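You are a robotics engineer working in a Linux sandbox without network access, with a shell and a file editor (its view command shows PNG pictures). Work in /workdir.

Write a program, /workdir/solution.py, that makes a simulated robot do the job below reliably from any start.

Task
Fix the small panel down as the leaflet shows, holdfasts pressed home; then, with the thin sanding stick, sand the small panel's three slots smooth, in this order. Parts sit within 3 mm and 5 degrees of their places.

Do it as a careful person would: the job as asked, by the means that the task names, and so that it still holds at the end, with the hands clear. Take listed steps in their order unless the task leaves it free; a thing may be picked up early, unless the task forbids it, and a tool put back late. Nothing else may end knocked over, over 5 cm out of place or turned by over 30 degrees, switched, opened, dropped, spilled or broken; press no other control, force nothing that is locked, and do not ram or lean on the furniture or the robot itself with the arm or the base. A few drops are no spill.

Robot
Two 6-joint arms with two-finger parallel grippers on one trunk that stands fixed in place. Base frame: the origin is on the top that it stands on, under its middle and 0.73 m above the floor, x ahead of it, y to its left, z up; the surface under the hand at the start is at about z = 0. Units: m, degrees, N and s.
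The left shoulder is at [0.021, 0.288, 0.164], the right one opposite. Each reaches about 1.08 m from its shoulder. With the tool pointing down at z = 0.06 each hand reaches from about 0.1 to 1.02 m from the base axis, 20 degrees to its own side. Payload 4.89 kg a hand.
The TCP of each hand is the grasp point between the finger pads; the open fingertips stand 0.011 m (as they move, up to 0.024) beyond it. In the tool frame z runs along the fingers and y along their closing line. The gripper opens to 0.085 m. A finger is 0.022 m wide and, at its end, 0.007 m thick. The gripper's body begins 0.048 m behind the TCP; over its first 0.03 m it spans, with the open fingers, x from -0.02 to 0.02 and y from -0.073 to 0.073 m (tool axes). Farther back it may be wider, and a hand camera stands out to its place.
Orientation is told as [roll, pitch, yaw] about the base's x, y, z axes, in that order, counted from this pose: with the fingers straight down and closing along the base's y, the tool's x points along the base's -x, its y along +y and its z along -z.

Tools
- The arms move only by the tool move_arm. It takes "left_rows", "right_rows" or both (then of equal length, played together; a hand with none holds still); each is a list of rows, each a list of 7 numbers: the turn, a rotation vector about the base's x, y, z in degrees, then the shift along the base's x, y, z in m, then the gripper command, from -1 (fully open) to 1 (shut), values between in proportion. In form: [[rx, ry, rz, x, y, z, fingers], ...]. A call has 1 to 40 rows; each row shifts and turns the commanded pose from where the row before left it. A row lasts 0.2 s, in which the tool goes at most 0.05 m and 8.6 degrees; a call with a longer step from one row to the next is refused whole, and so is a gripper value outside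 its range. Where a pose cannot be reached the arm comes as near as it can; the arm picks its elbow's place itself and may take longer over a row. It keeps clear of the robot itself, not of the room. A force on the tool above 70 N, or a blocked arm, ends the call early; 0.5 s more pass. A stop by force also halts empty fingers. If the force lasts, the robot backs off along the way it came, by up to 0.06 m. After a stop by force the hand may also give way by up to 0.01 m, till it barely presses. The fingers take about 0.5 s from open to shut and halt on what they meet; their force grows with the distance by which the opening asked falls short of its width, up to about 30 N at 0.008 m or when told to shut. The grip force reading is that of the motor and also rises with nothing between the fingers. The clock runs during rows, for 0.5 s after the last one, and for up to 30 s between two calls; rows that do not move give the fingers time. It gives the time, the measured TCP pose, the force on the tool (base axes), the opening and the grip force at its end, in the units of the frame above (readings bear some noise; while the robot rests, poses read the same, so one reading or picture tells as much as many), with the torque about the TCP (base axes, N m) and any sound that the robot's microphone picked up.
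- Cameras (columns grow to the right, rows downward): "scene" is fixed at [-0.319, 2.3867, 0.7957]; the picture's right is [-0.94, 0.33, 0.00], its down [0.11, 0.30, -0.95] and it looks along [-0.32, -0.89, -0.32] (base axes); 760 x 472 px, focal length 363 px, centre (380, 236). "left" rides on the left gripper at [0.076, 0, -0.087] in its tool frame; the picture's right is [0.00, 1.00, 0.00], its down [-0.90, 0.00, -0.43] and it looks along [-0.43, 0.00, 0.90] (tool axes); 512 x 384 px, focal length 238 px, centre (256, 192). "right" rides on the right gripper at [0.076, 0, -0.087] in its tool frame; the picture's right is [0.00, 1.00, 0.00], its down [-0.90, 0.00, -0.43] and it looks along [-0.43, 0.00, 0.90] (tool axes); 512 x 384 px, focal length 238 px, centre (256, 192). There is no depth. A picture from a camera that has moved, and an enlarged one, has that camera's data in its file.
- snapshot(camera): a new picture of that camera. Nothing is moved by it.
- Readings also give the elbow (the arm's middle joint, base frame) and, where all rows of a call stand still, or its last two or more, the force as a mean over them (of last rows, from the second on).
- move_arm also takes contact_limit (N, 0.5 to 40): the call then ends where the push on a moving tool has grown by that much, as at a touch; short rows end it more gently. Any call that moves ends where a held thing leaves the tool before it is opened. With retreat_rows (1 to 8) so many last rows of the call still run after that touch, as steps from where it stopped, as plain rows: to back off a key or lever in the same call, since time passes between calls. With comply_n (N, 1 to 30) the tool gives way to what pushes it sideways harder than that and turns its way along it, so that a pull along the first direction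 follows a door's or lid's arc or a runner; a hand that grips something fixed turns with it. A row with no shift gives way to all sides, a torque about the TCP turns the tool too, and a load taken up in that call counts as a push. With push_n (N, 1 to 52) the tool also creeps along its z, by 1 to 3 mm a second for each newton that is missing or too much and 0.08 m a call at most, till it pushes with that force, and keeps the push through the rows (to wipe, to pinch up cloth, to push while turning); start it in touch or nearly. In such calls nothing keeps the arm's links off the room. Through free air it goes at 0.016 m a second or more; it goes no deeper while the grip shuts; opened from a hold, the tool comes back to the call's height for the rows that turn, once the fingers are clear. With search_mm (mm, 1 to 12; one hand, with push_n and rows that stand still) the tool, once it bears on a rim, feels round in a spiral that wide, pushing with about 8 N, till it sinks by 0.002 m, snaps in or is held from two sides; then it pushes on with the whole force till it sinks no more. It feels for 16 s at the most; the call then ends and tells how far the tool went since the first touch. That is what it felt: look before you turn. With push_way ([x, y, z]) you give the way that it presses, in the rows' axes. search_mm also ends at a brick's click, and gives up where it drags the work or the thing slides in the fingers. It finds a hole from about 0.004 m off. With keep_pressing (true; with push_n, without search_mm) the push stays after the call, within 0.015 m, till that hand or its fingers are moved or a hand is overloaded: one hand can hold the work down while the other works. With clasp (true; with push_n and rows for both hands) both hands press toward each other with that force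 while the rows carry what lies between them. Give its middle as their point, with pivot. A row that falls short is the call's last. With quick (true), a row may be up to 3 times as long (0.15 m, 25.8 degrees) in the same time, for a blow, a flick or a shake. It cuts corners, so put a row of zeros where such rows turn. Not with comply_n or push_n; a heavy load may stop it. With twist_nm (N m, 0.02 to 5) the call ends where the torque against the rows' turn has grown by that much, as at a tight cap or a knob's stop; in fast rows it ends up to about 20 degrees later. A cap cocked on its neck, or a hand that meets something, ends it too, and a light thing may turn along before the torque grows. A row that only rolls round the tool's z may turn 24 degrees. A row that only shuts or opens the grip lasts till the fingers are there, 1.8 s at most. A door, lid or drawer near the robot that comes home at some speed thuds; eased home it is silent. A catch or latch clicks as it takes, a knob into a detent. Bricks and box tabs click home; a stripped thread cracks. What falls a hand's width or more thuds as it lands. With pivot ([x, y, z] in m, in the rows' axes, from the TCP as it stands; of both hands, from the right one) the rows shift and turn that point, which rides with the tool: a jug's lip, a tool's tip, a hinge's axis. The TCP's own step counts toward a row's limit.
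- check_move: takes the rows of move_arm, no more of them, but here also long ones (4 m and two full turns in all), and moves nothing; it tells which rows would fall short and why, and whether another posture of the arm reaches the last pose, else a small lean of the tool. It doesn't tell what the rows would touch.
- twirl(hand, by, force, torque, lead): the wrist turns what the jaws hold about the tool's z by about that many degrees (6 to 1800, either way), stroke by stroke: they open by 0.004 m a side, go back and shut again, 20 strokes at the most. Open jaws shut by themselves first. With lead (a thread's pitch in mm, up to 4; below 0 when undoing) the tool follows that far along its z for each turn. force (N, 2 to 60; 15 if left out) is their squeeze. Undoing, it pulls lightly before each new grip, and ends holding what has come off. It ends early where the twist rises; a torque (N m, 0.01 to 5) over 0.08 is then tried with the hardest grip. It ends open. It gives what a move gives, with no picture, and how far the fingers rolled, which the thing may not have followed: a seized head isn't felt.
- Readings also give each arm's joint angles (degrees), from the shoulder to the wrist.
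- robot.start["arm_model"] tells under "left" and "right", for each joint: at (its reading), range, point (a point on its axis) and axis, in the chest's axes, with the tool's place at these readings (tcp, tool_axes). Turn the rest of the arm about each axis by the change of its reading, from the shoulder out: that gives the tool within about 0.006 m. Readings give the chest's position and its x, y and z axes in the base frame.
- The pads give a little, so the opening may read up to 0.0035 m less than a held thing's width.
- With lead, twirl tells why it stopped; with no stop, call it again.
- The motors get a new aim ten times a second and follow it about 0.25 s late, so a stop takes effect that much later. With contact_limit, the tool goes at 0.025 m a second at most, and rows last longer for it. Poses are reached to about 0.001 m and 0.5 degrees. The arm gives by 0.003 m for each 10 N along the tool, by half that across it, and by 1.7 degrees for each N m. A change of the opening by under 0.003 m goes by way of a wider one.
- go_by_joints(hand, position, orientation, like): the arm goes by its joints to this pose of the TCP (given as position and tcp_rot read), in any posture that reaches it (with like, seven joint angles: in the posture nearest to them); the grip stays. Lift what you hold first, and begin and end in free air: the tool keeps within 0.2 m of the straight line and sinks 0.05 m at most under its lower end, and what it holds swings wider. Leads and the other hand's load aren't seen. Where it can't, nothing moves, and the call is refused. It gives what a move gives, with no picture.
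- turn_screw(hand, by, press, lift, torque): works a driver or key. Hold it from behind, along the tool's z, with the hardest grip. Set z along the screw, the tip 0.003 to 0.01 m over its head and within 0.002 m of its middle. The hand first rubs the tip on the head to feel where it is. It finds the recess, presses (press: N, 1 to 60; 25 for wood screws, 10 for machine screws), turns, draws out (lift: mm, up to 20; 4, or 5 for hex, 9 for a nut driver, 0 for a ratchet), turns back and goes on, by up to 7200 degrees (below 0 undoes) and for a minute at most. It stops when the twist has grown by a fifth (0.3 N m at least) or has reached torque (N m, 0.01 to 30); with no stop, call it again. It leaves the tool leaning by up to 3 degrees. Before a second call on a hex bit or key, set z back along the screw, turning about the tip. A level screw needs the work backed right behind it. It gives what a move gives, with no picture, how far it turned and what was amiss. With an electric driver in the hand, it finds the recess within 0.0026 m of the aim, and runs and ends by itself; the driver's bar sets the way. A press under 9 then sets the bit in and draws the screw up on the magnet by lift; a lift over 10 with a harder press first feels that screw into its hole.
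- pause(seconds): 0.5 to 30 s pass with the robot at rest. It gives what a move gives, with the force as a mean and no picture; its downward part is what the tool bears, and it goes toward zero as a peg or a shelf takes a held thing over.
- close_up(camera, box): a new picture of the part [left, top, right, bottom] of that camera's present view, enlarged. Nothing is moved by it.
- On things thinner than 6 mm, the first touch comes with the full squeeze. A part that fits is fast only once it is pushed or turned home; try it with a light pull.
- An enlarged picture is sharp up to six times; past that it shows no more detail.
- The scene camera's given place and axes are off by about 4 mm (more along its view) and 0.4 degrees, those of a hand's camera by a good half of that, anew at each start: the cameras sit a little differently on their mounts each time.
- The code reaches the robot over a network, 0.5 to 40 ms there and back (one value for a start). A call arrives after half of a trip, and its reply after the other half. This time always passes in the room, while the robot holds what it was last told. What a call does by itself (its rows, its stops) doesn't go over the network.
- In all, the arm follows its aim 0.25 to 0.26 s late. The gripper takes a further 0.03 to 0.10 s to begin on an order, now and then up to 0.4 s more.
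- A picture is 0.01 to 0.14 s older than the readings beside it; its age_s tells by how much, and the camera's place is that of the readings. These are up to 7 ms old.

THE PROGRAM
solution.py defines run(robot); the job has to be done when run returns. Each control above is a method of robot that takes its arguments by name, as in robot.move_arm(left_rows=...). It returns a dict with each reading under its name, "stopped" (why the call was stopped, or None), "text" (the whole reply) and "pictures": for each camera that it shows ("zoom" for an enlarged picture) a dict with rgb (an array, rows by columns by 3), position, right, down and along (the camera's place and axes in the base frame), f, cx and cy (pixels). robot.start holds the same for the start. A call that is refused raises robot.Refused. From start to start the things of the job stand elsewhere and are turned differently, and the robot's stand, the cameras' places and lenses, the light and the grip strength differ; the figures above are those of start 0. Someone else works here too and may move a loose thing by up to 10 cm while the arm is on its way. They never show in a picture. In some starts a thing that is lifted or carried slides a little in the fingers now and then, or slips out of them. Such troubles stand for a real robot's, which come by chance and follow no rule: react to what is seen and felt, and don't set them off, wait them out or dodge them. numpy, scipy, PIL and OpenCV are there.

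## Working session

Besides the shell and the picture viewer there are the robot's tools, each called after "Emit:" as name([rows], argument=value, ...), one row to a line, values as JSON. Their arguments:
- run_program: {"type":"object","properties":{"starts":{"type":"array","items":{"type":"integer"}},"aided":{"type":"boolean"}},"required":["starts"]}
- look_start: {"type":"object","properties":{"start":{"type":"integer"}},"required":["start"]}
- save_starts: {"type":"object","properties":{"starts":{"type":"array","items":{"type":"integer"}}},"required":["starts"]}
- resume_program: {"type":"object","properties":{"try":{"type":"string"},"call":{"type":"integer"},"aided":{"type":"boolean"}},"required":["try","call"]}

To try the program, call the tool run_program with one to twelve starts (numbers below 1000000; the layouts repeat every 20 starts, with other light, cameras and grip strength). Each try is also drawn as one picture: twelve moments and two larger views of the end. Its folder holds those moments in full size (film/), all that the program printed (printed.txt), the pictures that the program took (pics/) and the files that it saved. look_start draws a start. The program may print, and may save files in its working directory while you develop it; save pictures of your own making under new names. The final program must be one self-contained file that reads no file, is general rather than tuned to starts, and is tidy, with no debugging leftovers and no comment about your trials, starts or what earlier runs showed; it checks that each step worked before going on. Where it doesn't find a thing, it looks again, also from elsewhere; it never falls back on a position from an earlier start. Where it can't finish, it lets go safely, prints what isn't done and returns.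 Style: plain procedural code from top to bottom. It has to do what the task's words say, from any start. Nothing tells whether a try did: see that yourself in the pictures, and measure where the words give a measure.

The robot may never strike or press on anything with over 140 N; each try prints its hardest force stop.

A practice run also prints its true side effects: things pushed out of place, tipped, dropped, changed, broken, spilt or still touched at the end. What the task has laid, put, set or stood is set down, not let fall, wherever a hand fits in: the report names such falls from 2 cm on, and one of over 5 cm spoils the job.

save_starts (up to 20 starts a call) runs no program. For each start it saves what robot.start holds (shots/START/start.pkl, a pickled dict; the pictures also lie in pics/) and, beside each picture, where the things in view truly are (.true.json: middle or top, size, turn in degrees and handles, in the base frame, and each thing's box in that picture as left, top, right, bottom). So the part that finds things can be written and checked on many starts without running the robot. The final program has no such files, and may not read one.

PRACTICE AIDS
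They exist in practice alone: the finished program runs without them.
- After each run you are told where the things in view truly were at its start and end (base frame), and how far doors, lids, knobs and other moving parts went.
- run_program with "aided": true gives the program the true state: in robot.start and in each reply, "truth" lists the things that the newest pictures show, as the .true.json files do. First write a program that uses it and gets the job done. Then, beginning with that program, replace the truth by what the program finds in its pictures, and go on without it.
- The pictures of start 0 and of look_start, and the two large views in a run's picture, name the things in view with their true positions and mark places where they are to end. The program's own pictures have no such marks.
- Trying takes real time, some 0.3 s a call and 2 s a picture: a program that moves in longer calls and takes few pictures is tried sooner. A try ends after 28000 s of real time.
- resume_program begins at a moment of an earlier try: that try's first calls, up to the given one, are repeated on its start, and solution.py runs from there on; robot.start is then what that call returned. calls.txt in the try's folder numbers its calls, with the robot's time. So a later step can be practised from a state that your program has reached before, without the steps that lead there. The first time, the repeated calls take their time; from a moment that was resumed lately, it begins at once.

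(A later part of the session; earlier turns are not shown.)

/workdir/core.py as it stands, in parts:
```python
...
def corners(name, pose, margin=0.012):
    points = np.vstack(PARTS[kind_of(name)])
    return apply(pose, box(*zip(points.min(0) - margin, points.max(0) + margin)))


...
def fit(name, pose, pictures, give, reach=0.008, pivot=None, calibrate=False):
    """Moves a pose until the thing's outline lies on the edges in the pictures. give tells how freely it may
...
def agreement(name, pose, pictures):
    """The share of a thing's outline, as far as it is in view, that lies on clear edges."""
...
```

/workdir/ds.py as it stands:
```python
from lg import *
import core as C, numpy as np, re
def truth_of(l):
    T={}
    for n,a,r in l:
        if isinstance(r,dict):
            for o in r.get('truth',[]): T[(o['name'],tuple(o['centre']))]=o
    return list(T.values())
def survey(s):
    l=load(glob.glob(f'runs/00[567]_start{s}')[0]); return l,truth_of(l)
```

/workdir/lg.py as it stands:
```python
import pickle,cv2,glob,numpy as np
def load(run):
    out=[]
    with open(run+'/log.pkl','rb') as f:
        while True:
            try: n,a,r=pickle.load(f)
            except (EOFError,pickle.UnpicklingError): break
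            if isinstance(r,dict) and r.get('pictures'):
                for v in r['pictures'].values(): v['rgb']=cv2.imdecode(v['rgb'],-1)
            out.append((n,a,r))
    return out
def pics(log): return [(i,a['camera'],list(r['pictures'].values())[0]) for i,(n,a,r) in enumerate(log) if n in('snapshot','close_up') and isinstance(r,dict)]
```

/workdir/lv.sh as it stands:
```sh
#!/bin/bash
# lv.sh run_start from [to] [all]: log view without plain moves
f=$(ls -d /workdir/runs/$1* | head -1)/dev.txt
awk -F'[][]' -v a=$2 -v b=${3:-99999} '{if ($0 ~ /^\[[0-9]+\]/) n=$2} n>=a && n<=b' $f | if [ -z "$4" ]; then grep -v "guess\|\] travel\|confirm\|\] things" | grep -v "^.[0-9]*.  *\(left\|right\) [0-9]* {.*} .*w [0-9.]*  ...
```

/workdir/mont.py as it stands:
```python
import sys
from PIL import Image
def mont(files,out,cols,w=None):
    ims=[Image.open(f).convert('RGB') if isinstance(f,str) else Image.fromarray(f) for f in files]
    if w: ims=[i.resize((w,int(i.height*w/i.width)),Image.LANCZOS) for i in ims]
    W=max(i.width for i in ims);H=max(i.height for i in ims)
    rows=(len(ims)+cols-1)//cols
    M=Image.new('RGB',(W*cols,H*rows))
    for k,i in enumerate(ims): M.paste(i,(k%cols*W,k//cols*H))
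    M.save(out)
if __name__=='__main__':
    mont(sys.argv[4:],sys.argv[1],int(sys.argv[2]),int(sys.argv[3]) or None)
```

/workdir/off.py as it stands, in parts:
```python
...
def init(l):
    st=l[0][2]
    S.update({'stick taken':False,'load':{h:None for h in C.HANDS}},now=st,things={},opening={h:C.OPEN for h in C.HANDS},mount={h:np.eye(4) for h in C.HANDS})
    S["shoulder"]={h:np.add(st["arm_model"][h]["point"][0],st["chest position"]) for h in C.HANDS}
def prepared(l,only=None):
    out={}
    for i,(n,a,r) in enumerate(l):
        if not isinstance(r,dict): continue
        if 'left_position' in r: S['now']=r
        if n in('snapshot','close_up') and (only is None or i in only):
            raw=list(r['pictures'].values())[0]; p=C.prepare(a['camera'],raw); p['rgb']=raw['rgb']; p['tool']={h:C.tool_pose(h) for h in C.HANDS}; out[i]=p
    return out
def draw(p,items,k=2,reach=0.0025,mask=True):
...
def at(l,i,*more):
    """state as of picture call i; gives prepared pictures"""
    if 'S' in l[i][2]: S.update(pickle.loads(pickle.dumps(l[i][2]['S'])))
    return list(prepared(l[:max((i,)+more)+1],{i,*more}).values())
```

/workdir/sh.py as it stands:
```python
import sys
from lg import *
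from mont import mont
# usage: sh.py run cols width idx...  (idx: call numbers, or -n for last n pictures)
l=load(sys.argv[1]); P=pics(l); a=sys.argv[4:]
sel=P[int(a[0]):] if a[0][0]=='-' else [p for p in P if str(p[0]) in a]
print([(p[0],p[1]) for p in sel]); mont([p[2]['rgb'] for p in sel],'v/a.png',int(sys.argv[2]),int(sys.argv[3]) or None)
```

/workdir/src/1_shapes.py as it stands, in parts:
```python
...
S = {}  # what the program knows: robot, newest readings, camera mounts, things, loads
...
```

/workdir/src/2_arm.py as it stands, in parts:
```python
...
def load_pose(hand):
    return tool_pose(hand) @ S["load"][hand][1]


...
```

```bash
cd /workdir && for s in 3 5 6 7 8 9 10 11 12 13 14 15; do echo "== $s: $(grep -c probed runs/018_start$s/dev.txt) probes"; grep "lowered\|probed" runs/018_start$s/dev.txt | tail -n +4 | grep lowered | sed 's/array//g;s/  */ /g;s/[()]//g;s/lowered \[[^]]*\],//' | tr '\n' ' '; echo; done
```

```text
== 3: 0 probes

== 5: 0 probes
[254]  [-0.0003, -0.0006, 0.0007] [333]  [ 0.0011, -0.0003, 0.002 ] [452]  [-0.0002, -0.0006, 0.0015] 
== 6: 0 probes
[206]  [ 0.0006, -0.0011, 0.0004] [284]  [ 0.0014, -0.0005, 0.0005] [409]  [-0.0003, -0.0007, 0.0018] 
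== 7: 0 probes
[216]  [ 0.0002, -0.0001, 0.0014] [296]  [ 0.0002, -0.0003, 0.0014] [414]  [ 0.0006, -0.0003, 0.001 ] 
== 8: 0 probes
[229]  [ 0.0001, -0.0007, 0.0011] [359]  [ 0.0005, -0.0006, 0.0009] 
== 9: 2 probes
[494]  [0.0003, 0.0005, 0.0009] [574]  [0.0002, 0.0001, 0.0011] [696]  [-0.0004, -0. , 0.0415] [709]  [0.0004, 0. , 0.0013] 
== 10: 0 probes
[238]  [ 0.0003, -0.0001, 0.0012] [315]  [0.0001, 0.0002, 0.0012] [435]  [0.001 , 0.0008, 0.0009] 
== 11: 0 probes
[213]  [0.0005, 0. , 0.001 ] [563]  [ 0.0001, -0.0003, 0.0008] [684]  [0.0002, 0.0004, 0.001 ] 
== 12: 0 probes
[239]  [0.0003, 0.0003, 0.0003] [585]  [ 0.0005, -0.0006, 0.0016] [706]  [ 0.0004, -0.0005, 0.0012] 
== 13: 0 probes
[263]  [-0.0002, 0.0011, 0.0018] [343]  [-0.0003, 0.0004, 0.0008] [467]  [0.0008, 0.0008, 0.0011] 
== 14: 0 probes
[336]  [0.0007, 0.0006, 0.0005] [416]  [0.0011, 0.0004, 0.0006] [591]  [0.0001, 0.0006, 0.0009] 
== 15: 1 probes
[222]  [ 0.0011, -0.0007, 0.0011] [300]  [0.0006, 0. , 0.0013] [425]  [-0.0005, -0. , 0.0406] [430]  [-0.0009, -0.0003, 0.0006] 
```

```bash
cd /workdir && python3 sh.py runs/018_start3 3 600 $(seq 227 253) && grep "things\|guess hold" runs/018_start3/dev.txt | sed -n '/^.253/p' | sed 's/array//g;s/np.float64//g;s/  */ /g;s/[()]//g' | cut -c1-600
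```

```text
[(233, 'left'), (236, 'left'), (239, 'left'), (244, 'right'), (247, 'right'), (250, 'right'), (253, 'right')]
[253] guess holdfast 0.91 True [ 0.533 -0.3927 0.0098]
[253] guess holdfast 0.86 False [ 0.3797 -0.0303 0.0347]
[253] guess holdfast 0.81 True [ 0.532 -0.3936 0.0148]
[253] guess holdfast 0.58 True [0.4383 0.0257 0.0305]
[253] guess holdfast 0.45 True [ 0.416 -0.0648 0.0387]
[253] guess holdfast 0.44 True [ 0.5302 -0.4332 -0.0068]
[253] guess holdfast 0.33 True [ 0.5328 -0.3923 0.0111]
[253] guess holdfast 0.13 True [ 0.5301 -0.4382 0.0041]
[253] things ['board', [0.3359, 0.0968, 0.025 ], 0.0, 0, 'leaflet', [0.6521, 0.1649, 0. ], 4.9, 0, 'leaflet 2', [ 0.6402, -0.7226, 0. ], 0.0, 0, 'stand', [ 0.4878, -0.1802, 0. ], -99.0, 0, 'holdfast', [ 0.5934, -0.4182, 0.0072], -92.2, 90, 'stick', [ 0.512 , -0.1059, 0.0088], -6.9, 0, 'block 2', [0.3152, 0.2052, 0.025 ], 0.1, 0, 'block', [ 0.3144, -0.0125, 0.025 ], -179.9, 0, 'panel', [0.3166, 0.0966, 0.075 ], 0.0, 0, 'holdfast 2', [ 0.3323, -0.0759, 0.0329], -66.8, 90]
```

View /workdir/v/a.png

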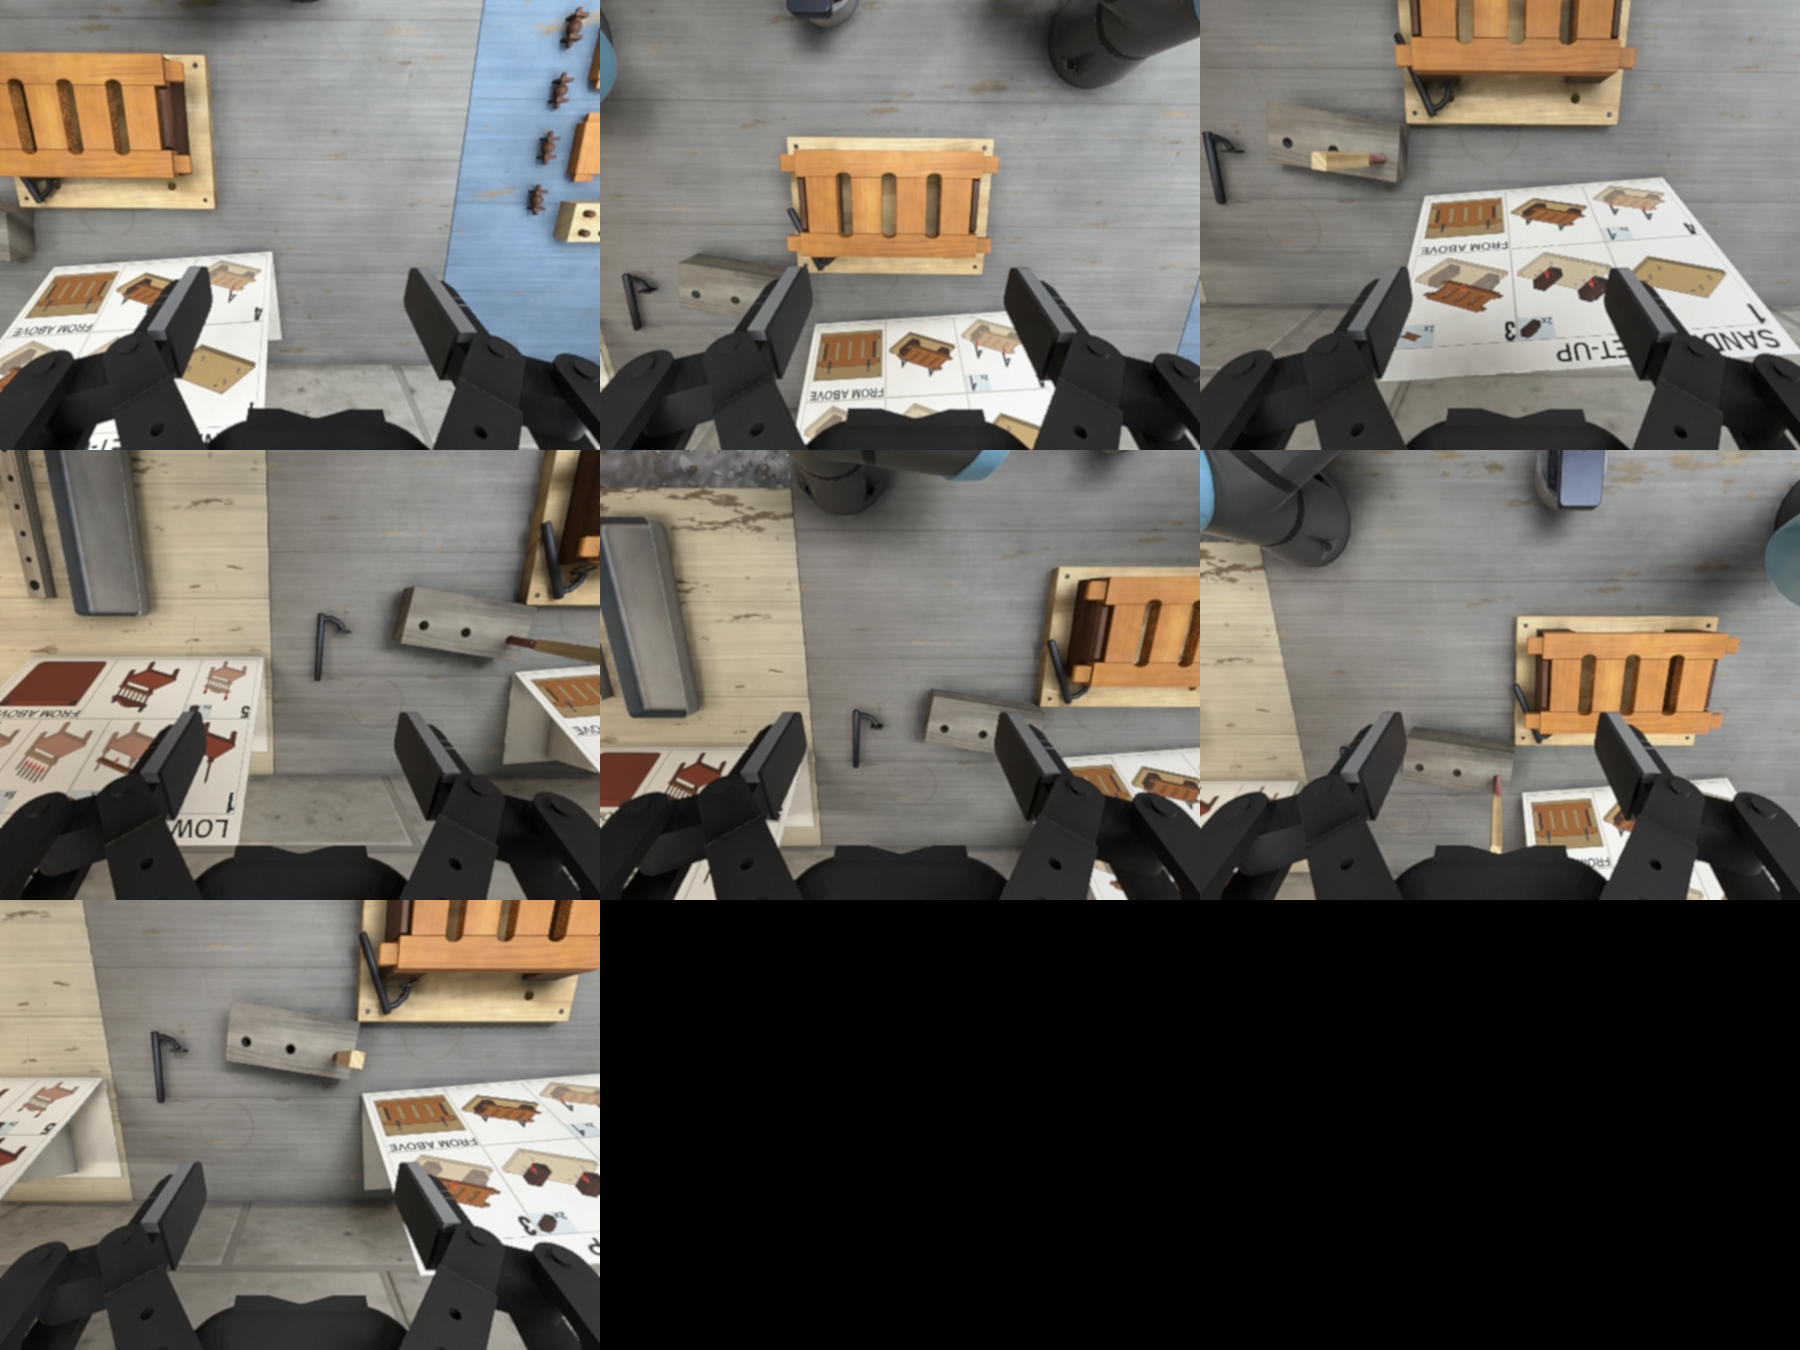

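```bash
cd /workdir && grep -n TROUBLE runs/018_start8/dev.txt | head -3 | cut -c1-60; ./lv.sh 018_start8 375 520 | cut -c1-200 | tail -22; n=$(grep TROUBLE runs/018_start8/dev.txt | sed -n 2p | cut -d']' -f1 | tr -d '['); python3 sh.py runs/018_start8 3 600 $(seq $((n+14)) $((n+42)))
```

```text
331:[277] TROUBLE the holdfast is not where it was
532:[463] TROUBLE the right hand did not get through: stoppe
598:[515] TROUBLE not found: stick
[412] rubbed 0.066 -1 0.0076 [0.45, 0.03, 0.0]
[413] rubbed 0.066 -1 0.0077 [0.45, 0.03, -0.02]
[416] rubbed 0.066 1 0.0047 [-0.45, -0.01, 0.02]
[417] rubbed 0.066 1 0.0046 [-0.46, 0.02, 0.0]
[418] rubbed 0.066 1 0.0046 [-0.45, 0.02, 0.01]
[423] in hand stick 0.6 [0.1259, 0.0982, 0.0489], [-0.0001, 0.0007, -0.0011]
[430] rubbed 0.0 -1 0.0079 [0.44, -0.01, -0.05]
[431] rubbed 0.0 -1 0.0078 [0.45, -0.04, 0.01]
[432] rubbed 0.0 -1 0.0077 [0.47, 0.01, 0.0]
[435] rubbed 0.0 1 0.0047 [-0.45, 0.04, -0.01]
[436] rubbed 0.0 1 0.0045 [-0.45, -0.01, 0.03]
[437] rubbed 0.0 1 0.0049 [-0.44, -0.01, -0.02]
[442] in hand stick 0.65 [0.2023, 0.1824, 4.052 ], [-0.0003, 0.0005, -0.0006]
[450] rubbed -0.066 -1 0.008 [0.45, 0.04, -0.04]
[451] rubbed -0.066 -1 0.0079 [0.5, -0.03, 0.0]
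[452] rubbed -0.066 -1 0.0079 [0.51, 0.05, 0.01]
[455] rubbed -0.066 1 0.0049 [-0.48, 0.01, 0.0]
[456] rubbed -0.066 1 0.0047 [-0.48, 0.03, 0.01]
[457] rubbed -0.066 1 0.0047 [-0.48, 0.06, 0.0]
[463] right 14 {} [ 0.5061 -0.1785 0.2546] F [ 0.5 0. -0.3] w 0.0 ['heard: thud', 'stopped in row 13 right hand: the held thing left the tool']
[463] TROUBLE the right hand did not get through: stopped in row 13 right hand: the held thing left the tool
[515] TROUBLE not found: stick
[(478, 'left'), (483, 'right'), (486, 'right'), (489, 'right'), (492, 'right'), (495, 'right'), (498, 'right'), (501, 'right')]
```

View /workdir/v/a.png

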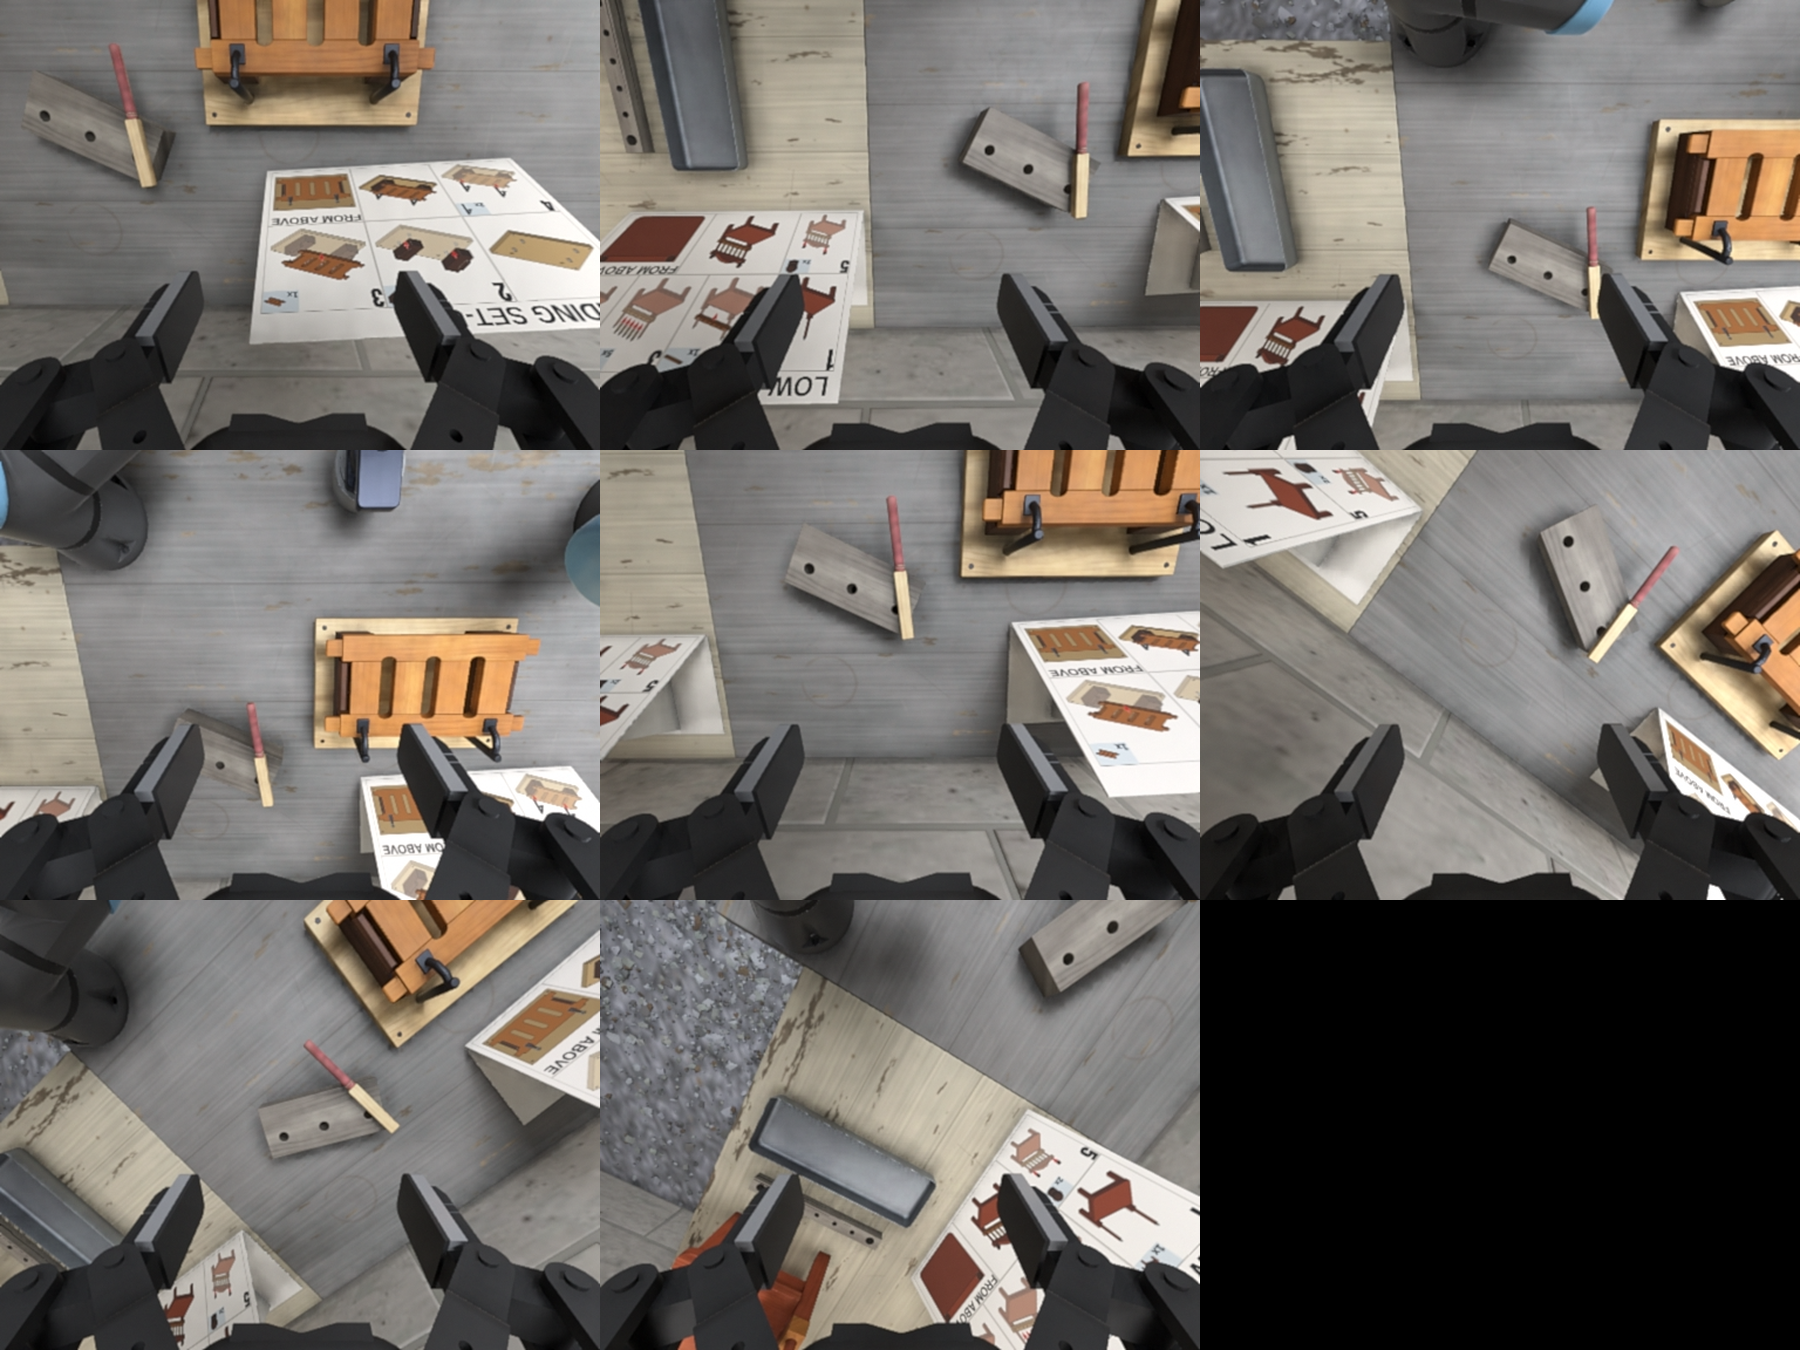

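```bash
cd /workdir && cat > tr.sh <<'E'
#!/bin/bash
# tr.sh run_start [n lines before]
./lv.sh $1 0 | grep -B${2:-4} TROUBLE | cut -c1-170
E
chmod +x tr.sh; for s in 9 14 5 10; do echo "=== $s"; ./tr.sh 018_start$s 3; done
```

```text
=== 9
[49] grasp 'block', 'right', [ 0., 0., -1.], [0. , 0. , 0.047], 0.074 0.0193
[54] check block 0.93 [-0. , -0.0011, -0.2591], [-0.0002, 0.0012, 0. ]
[65] before closing 0.93
[67] TROUBLE the block has slipped out of the fingers
[68] lay down [0.48 0.36 0. ]
[70] right 26 {} [0.479 0.3635 0.1092] F [-0.8 1.2 -0.7] w 0.0 ['stopped in row 26 right hand: the held thing left the tool']
[70] TROUBLE the right hand did not get through: stopped in row 26 right hand: the held thing left the tool
--
[145] before closing 0.89
[148] in hand block 2 0.89 [-0.9183, 2.1618, -0.0151], [-0.0018, -0.0008, -0.0034]
[150] right 25 {} [ 0.3054 -0.3276 0.0896] F [ 1.1 -0.7 -0.2] w 0.0001 ['stopped in row 10 right hand: the held thing left the tool']
[150] TROUBLE the right hand did not get through: stopped in row 10 right hand: the held thing left the tool
--
[254] before closing 0.88
[256] meeting [ 0.28 -0.3304 0.0847] [0. 0.4226 0.9063] [-0.866 -0.4532 0.2113]
[258] right 36 {} [ 0.2894 -0.3119 0.1549] F [0.4 0.2 0.3] w 0.0 ['stopped in row 36 right hand: the held thing left the tool']
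[258] TROUBLE the right hand did not get through: stopped in row 36 right hand: the held thing left the tool
[287] STEP 'set_holdfast', 
[287] grasp 'holdfast', 'right', [-0.1374, -0.2172, -0.9664], [-0.0024, -0.0209, 0.0783], 0.034 0.015
[293] check holdfast 0.5 [ 4.8791, 0.9839, -0.209 ], [ 0.0004, 0.0016, -0.012 ]
[293] TROUBLE the holdfast is not where it was
--
[339] before closing 0.73
[341] meeting [0.42 0.2696 0.0847] [0. 0.4226 0.9063] [1. 0. 0.]
[343] right 25 {} [ 0.2172 -0.25 0.19 ] F [-0.6 0.4 0.1] w 0.0001 ['stopped in row 7 right hand: the held thing left the tool']
[343] TROUBLE the right hand did not get through: stopped in row 7 right hand: the held thing left the tool
--
[394] in hand holdfast 0.94 [ -7.535 , -5.6842, -13.9035], [-0.0023, -0.0113, 0.0072]
[410] in hand holdfast 0.92 [ 0.3191, -0.9965, -2.5011], [-0.0009, -0.0007, -0.0011]
[414] left 17 {} [0.4147 0.1619 0.2479] F [0.1 0.1 1. ] w 0.0 ['heard: thud', 'stopped in row 12 left hand: the held thing left the tool']
[414] TROUBLE the left hand did not get through: stopped in row 12 left hand: the held thing left the tool
=== 14
[111] grasp 'panel', 'left', [-0., 0., -1.], [-0. , -0.033 , 0.0251], 0.054 0.013
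[116] check panel 0.88 [0.0025, 0.0005, 0.0155], [-0.0001, -0.0002, 0. ]
[119] left 20 {'contact_limit': 4.0} [0.3464 0.4626 0.04 ] F [-0.3 1.1 2. ] w 0.0544 ["stopped in row 17 left hand: contact's line, as far along as the tool got"]
[119] TROUBLE the fingers touched something on their way to the panel
--
[195] before closing 0.79
[197] meeting [ 0.28 -0.2304 0.0847] [0. 0.4226 0.9063] [ 0.866 0.4532 -0.2113]
[199] right 30 {} [ 0.5069 -0.285 0.1058] F [0.8 0.4 0.1] w 0.0001 ['stopped in row 7 right hand: the held thing left the tool']
[199] TROUBLE the right hand did not get through: stopped in row 7 right hand: the held thing left the tool
--
[245] before closing 0.79
[247] meeting [ 0.28 -0.3304 0.0847] [0. 0.4226 0.9063] [-0.866 -0.4532 0.2113]
[249] right 27 {} [ 0.4757 -0.2948 0.1123] F [-0.2 -0.9 -0.7] w 0.0001 ['stopped in row 9 right hand: the held thing left the tool']
[249] TROUBLE the right hand did not get through: stopped in row 9 right hand: the held thing left the tool
--
[434] left 10 {} [ 0.4138 -0.0051 0.2145] F [-1.1 0.2 -0.6] w 0.036 ['hardest press of base, trunk or arm so far: 32 N']
[436] check holdfast 2 0.85 [-0.0066, -0.0751, 0.1202], [ 0. , 0.0001, -0. ]
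[436] seated [[ 1.5322, -0.0821, 1.0261], [0.0005, 0.0036, 0. ]]
[436] TROUBLE the holdfast does not sit in its place
=== 5
[75] grasp 'block 2', 'right', [-0.4058, 0.292 , -0.866 ], [0.04 , 0. , 0.047], 0.074 -0.007
[75] grasp 'block 2', 'right', [-0.4058, 0.292 , -0.866 ], [0.04 , 0. , 0.047], 0.074 -0.007
[78] check block 2 0.94 [ 0.0008, 0.0002, -0.5751], [-0.0006, -0.0005, 0. ]
[84] TROUBLE the fingers touched something on their way to the block
=== 10
[76] grasp 'block', 'right', [-0.0714, -0.2488, -0.9659], [0. , 0. , 0.047], 0.074 0.0167
[79] check block 0.78 [-0.0002, 0.0005, 0.1667], [ 0.0003, 0.0016, -0. ]
[85] right 20 {'contact_limit': 4.0} [ 0.2626 -0.3238 0.067 ] F [0.4 0. 1. ] w 0.0744 ["stopped in row 16 right hand: contact's line, as far along as the tool got"]
[85] TROUBLE the fingers touched something on their way to the block
```

```bash
cd /workdir && for s in 11 12 13; do echo "=== $s"; ./tr.sh 018_start$s 4; done; ./tr.sh 018_start8 3 | head -4
```

```text
=== 11
[233] seated [[ 0.9255, -0.0215, 0.5643], [0.0001, 0.0015, 0.0009]]
[233] STEP 'set_holdfast', 
[233] grasp 'holdfast 2', 'right', [-0.1376, -0.181 , -0.9738], [-0.0011, 0.021 , 0.0783], 0.034 0.0111
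[241] check holdfast 2 0.13 [-2.3495, -0.8135, -0.7266], [0.0009, 0.0016, 0.0026]
[241] TROUBLE the holdfast is not where it was
--
[270] grasp 'holdfast 2', 'right', [-0.1509, -0.1941, -0.9693], [-0.0022, 0.0209, 0.0783], 0.034 0.0103
[276] check holdfast 2 0.8 [ 0.1095, 2.4744, -0.1889], [-0.0007, 0.0005, 0.0024]
[282] right 21 {'contact_limit': 4.0} [ 0.5116 -0.1032 0.0261] F [0.1 0. 0.5] w 0.0346 ["stopped in row 20 right hand: contact's line, as far along as the tool got"]
[284] before closing 0.33
[284] TROUBLE the holdfast is not between the fingers
[313] STEP 'set_holdfast', 
[313] grasp 'holdfast 2', 'right', [ 0.003 , 0.0038, -1. ], [-0.0017, 0.0189, 0.072 ], 0.034 0.0098
[319] check holdfast 2 0.15 [-2.9425, 4.6016, 0.3837], [0.0024, 0.0004, 0.0057]
[319] TROUBLE the holdfast is not where it was
[348] STEP 'set_holdfast', 
[348] grasp 'holdfast 2', 'right', [ 0.0088, 0.0113, -0.9999], [-0.0014, 0.0189, 0.072 ], 0.034 0.0081
[354] check holdfast 2 0.12 [-2.2983, 0.8666, 0.2938], [ 0.0008, -0.0004, 0.0025]
[354] TROUBLE the holdfast is not where it was
[383] STEP 'set_holdfast', 
[383] grasp 'holdfast 2', 'right', [ 0.1674, 0.2152, -0.9621], [-0.0018, 0.0209, 0.0657], 0.034 0.0062
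[389] check holdfast 2 0.85 [-0.4404, 1.3942, -0.12 ], [-0.0005, 0.0008, 0.0034]
[396] before closing 0.21
[396] TROUBLE the holdfast is not between the fingers
[425] STEP 'set_holdfast', 
[425] grasp 'holdfast 2', 'right', [ 0.1596, 0.2031, -0.9661], [-0.0019, 0.0209, 0.0657], 0.034 0.0059
[431] check holdfast 2 0.16 [-0.104 , -0.6895, 0.3132], [ 0.0015, -0.0005, -0.002 ]
[431] TROUBLE the holdfast is not where it was
--
[460] grasp 'holdfast 2', 'right', [-0.1587, -0.2026, -0.9663], [-0.002 , 0.0209, 0.0783], 0.034 0.0041
[466] check holdfast 2 0.91 [1.9843, 3.2303, 0.0202], [0.0004, 0.001 , 0.0015]
[472] right 21 {'contact_limit': 4.0} [ 0.5139 -0.1021 0.0266] F [1. 0.4 0.4] w 0.0345 ["stopped in row 21 right hand: contact's line, as far along as the tool got"]
[477] before closing 0.02
[477] TROUBLE the holdfast is not between the fingers
=== 12
[111] STEP 'move_aside', ['holdfast 2'],
[111] grasp 'holdfast 2', 'right', [-0.0471, -0.8444, -0.5336], [-0.002 , 0.0167, 0.0928], 0.034 -0.0063
[117] check holdfast 2 0.85 [0.897 , 3.9374, 0.0217], [-0.0003, 0.0021, 0.0012]
[123] right 21 {'contact_limit': 4.0} [ 0.2095 -0.3749 0.0347] F [ 0.2 0.9 -0.7] w 0.0343 ["stopped in row 17 right hand: contact's line, as far along as the tool got"]
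[123] TROUBLE the fingers touched something on their way to the holdfast
--
[259] STEP 'set_holdfast', 
[259] grasp 'holdfast 2', 'right', [-0.1865, -0.6903, -0.6991], [-0.0063, 0.0207, 0.0893], 0.034 -0.0112
[267] check holdfast 2 0.92 [ 0.0217, -0.5272, -0.2939], [-0.0005, 0.0014, 0.0008]
[273] right 21 {'contact_limit': 4.0} [ 0.2157 -0.3838 0.0412] F [1.5 1.1 2.3] w 0.0342 ["stopped in row 17 right hand: contact's line, as far along as the tool got"]
[273] TROUBLE the fingers touched something on their way to the holdfast
[302] STEP 'set_holdfast', 
[302] grasp 'holdfast 2', 'right', [-0.1982, -0.6867, -0.6994], [-0.0061, 0.0207, 0.0893], 0.034 -0.0117
[308] check holdfast 2 0.84 [ 0.0668, 2.0129, -0.0101], [0. , 0.0001, 0. ]
[314] right 21 {'contact_limit': 4.0} [ 0.2219 -0.3835 0.0427] F [-0.4 -0.5 0.2] w 0.0337 ["stopped in row 16 right hand: contact's line, as far along as the tool got"]
[314] TROUBLE the fingers touched something on their way to the holdfast
[343] STEP 'set_holdfast', 
[343] grasp 'holdfast 2', 'left', [-0.1717, 0.0258, -0.9848], [-0.0063, 0.02 , 0.072 ], 0.034 -0.0164
[352] TROUBLE the left hand has no free way
[377] STEP 'set_holdfast', 
[377] grasp 'holdfast 2', 'left', [-0.1711, 0.0298, -0.9848], [-0.0063, 0.02 , 0.072 ], 0.034 -0.0176
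[384] TROUBLE the left hand has no free way
[409] STEP 'set_holdfast', 
[409] grasp 'holdfast 2', 'right', [-0.122 , -0.8395, -0.5294], [-0.0021, 0.0167, 0.0868], 0.034 -0.018
[415] check holdfast 2 0.91 [ 0.3218, 2.5559, -0.0153], [-0.0004, 0.0009, -0.0001]
[421] right 21 {'contact_limit': 4.0} [ 0.2214 -0.3797 0.0358] F [-0.2 -0.3 -0.2] w 0.0344 ["stopped in row 16 right hand: contact's line, as far along as the tool got"]
[421] TROUBLE the fingers touched something on their way to the holdfast
[450] STEP 'set_holdfast', 
[450] grasp 'holdfast 2', 'right', [-0.232 , -0.6741, -0.7013], [-0.0057, 0.0208, 0.0943], 0.034 -0.0152
[456] check holdfast 2 0.92 [-0.3539, 0.4044, -0.0573], [-0.0005, 0.0013, 0.0004]
[462] right 21 {'contact_limit': 4.0} [ 0.2274 -0.3814 0.0388] F [ 0.3 0.2 -1. ] w 0.0343 ["stopped in row 17 right hand: contact's line, as far along as the tool got"]
[462] TROUBLE the fingers touched something on their way to the holdfast
[491] STEP 'set_holdfast', 
[491] grasp 'holdfast 2', 'right', [-0.1436, -0.6976, -0.702 ], [-0.0017, 0.0195, 0.0893], 0.034 -0.0113
[497] check holdfast 2 0.83 [ 0.5684, 0.1491, -0.0473], [-0.0004, 0.0014, -0.0013]
[503] right 21 {'contact_limit': 4.0} [ 0.2234 -0.3896 0.0356] F [ 0.6 0.1 -0.6] w 0.0344 ["stopped in row 18 right hand: contact's line, as far along as the tool got"]
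[503] TROUBLE the fingers touched something on their way to the holdfast
=== 13
[49] STEP 'set_part', 'block',
[49] grasp 'block 2', 'right', [ 0., -0., -1.], [0. , 0. , 0.047], 0.074 0.0141
[49] grasp 'block 2', 'right', [ 0., -0., -1.], [0. , 0. , 0.047], 0.074 0.0141
[54] check block 2 0.07 [-0. , 0. , -2.4089], [-0.0027, -0.0001, -0. ]
[54] TROUBLE the block is not where it was
--
[113] STEP 'set_part', 'block',
[113] grasp 'block 2', 'right', [-0.2585, -0.0133, -0.9659], [0. , 0. , 0.047], 0.074 0.0171
[113] grasp 'block 2', 'right', [-0.2585, -0.0133, -0.9659], [0. , 0. , 0.047], 0.074 0.0171
[116] check block 2 0.01 [-0. , 0. , -0.6727], [-0.0001, 0.0026, 0. ]
[116] TROUBLE the block is not where it was
[267] slide [0., 0., 0.], [0.02 , 0.0346, 0. ]
[271] grasp 'holdfast 2', 'right', [ 0.001 , -0.0026, -1. ], [0.0036, 0.0187, 0.072 ], 0.034 0.014
[277] check holdfast 2 0.5 [0.6647, 1.7287, 0.988 ], [ 0.0012, -0.0014, -0.0041]
[277] TROUBLE the holdfast is not where it was
```

```bash
cd /workdir && cat > vw.py <<'E'
# vw.py cols width run:idx[:name] ... pictures with the believed outline of things (state at the following picture if '+')
from off import *
from mont import mont
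import sys
ims=[];L={}
for a in sys.argv[3:]:
    run,i,*nm=a.split(':'); i=int(i); run=glob.glob('runs/'+run+'*')[0] if not glob.glob('runs/'+run) else 'runs/'+run
    if run not in L: L[run]=load(run)
    l=L[run]; init(l)
    while l[i][0] not in('snapshot','close_up'): i-=1
    p=at(l,i)[0]
    items=[(n,q) for n,q in list(S['things'].items())+[(S['load'][h][0],C.load_pose(h)) for h in C.HANDS if S['load'][h]] if nm and n.startswith(nm[0])]
    im=draw(p,items,2,mask=False); cv2.putText(im,a[4:]+'@%d'%i,(5,30),0,1,(255,255,0),2); ims.append(im)
mont(ims,'v/a.png',int(sys.argv[1]),int(sys.argv[2]))
E
python3 vw.py 3 620 018_start11:238:hold 018_start11:241:hold 018_start11:276:hold 018_start11:284:hold 018_start11:319:hold 018_start11:477:hold 018_start12:308:hold 018_start10:79:block 018_start14:116:panel
```

```text
(no output)
```

View /workdir/v/a.png

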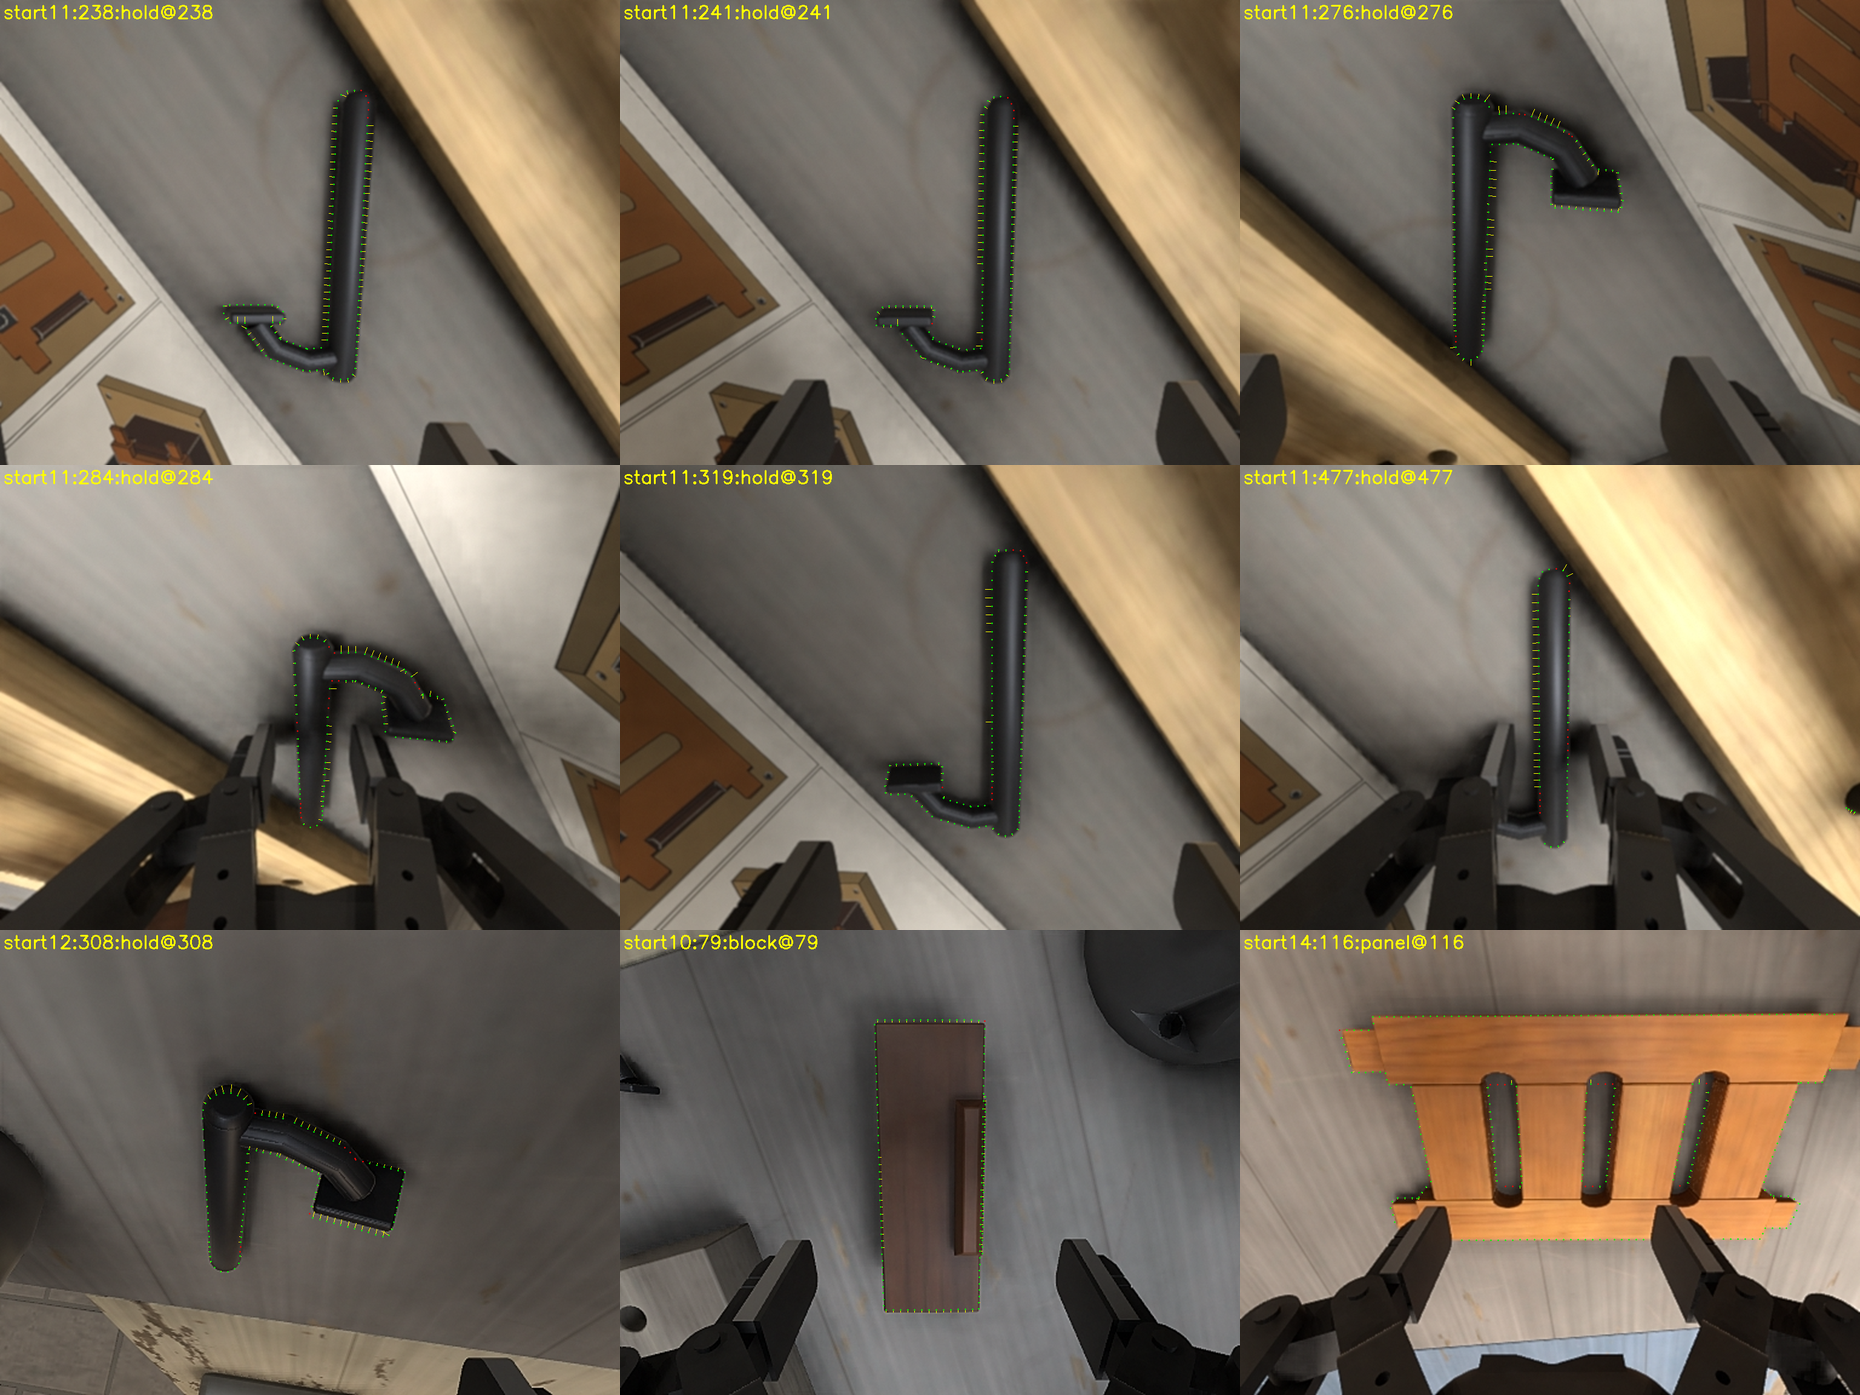

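```bash
cd /workdir && cat > t13.py <<'E'
from off import *
from mont import mont
l=load('runs/018_start11'); init(l); ims=[]
for idx,give,reach in (((241,238),(1.5,1.5,10,.02,.02,.002),.008),((319,316),(1.5,1.5,10,.02,.02,.002),.008),((284,),(1,1,3,.004,.004,.001),.004),((477,),(1,1,3,.004,.004,.001),.004)):
    P=at(l,*idx); n='holdfast 2'; p0=S['things'][n]
    p,s=C.fit(n,p0,P,give,reach); print(idx,s,C.agreement(n,p0,P),C.corners(n,p0).mean(0),C.corners(n,p).mean(0),p[2,:3])
    ims+=[draw(q,[(n,p)],3,mask=False)[150:1000,400:1250] for q in P]
mont(ims,'v/a.png',3,620)
E
python3 t13.py; grep "confirm" runs/018_start10/dev.txt | sed -n '/^.11/p' | sed 's/np.float64//g' | cut -c1-100;  grep "confirm panel" runs/018_start14/dev.txt | head -1 | sed 's/np.float64//g' | cut -c1-100
```

```text
(241, 238) 0.13163308394646497 0.4526532375151702 [ 0.5206 -0.1292  0.0072] [ 0.5218 -0.1282  0.0092] [-0.0904  0.9959  0.0086]
(319, 316) 0.152362350055011 0.7361195019711583 [ 0.5199 -0.1288  0.0099] [ 0.5221 -0.1281  0.0093] [-0.0575  0.9947 -0.0848]
(284,) 0.3277641967605075 0.4918693768379647 [ 0.5194 -0.129   0.0096] [ 0.5219 -0.1272  0.011 ] [-0.0609  0.9979  0.0197]
(477,) 0.023529411764705882 0.43373493975903615 [ 0.5203 -0.128   0.0094] [ 0.5209 -0.1294  0.0105] [-0.013   0.9997 -0.023 ]
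[114] confirm stand 0.96 ((0.0003408761280285149), (0.11673580838198712))
[114] confirm panel 0.93 ((0.0002012884468077875), (0.011569160971506873))
[114] confirm block 0.03 ((0.013011755080616439), (8.756286862920065))
[114] confirm holdfast 0.92 ((0.0005621584715661085), (0.7092864229529264))
[114] confirm holdfast 2 0.95 ((0.00047375260275412404), (1.5284594497128876))
[114] confirm stick 0.81 ((0.0004975958189833962), (1.4093332139466026))
[114] confirm block 2 0.95 ((0.0005966677007167276), (0.04266103285764123))
[146] confirm panel 0.08 ((0.013118381725874737), (0.5895551754971419))
```

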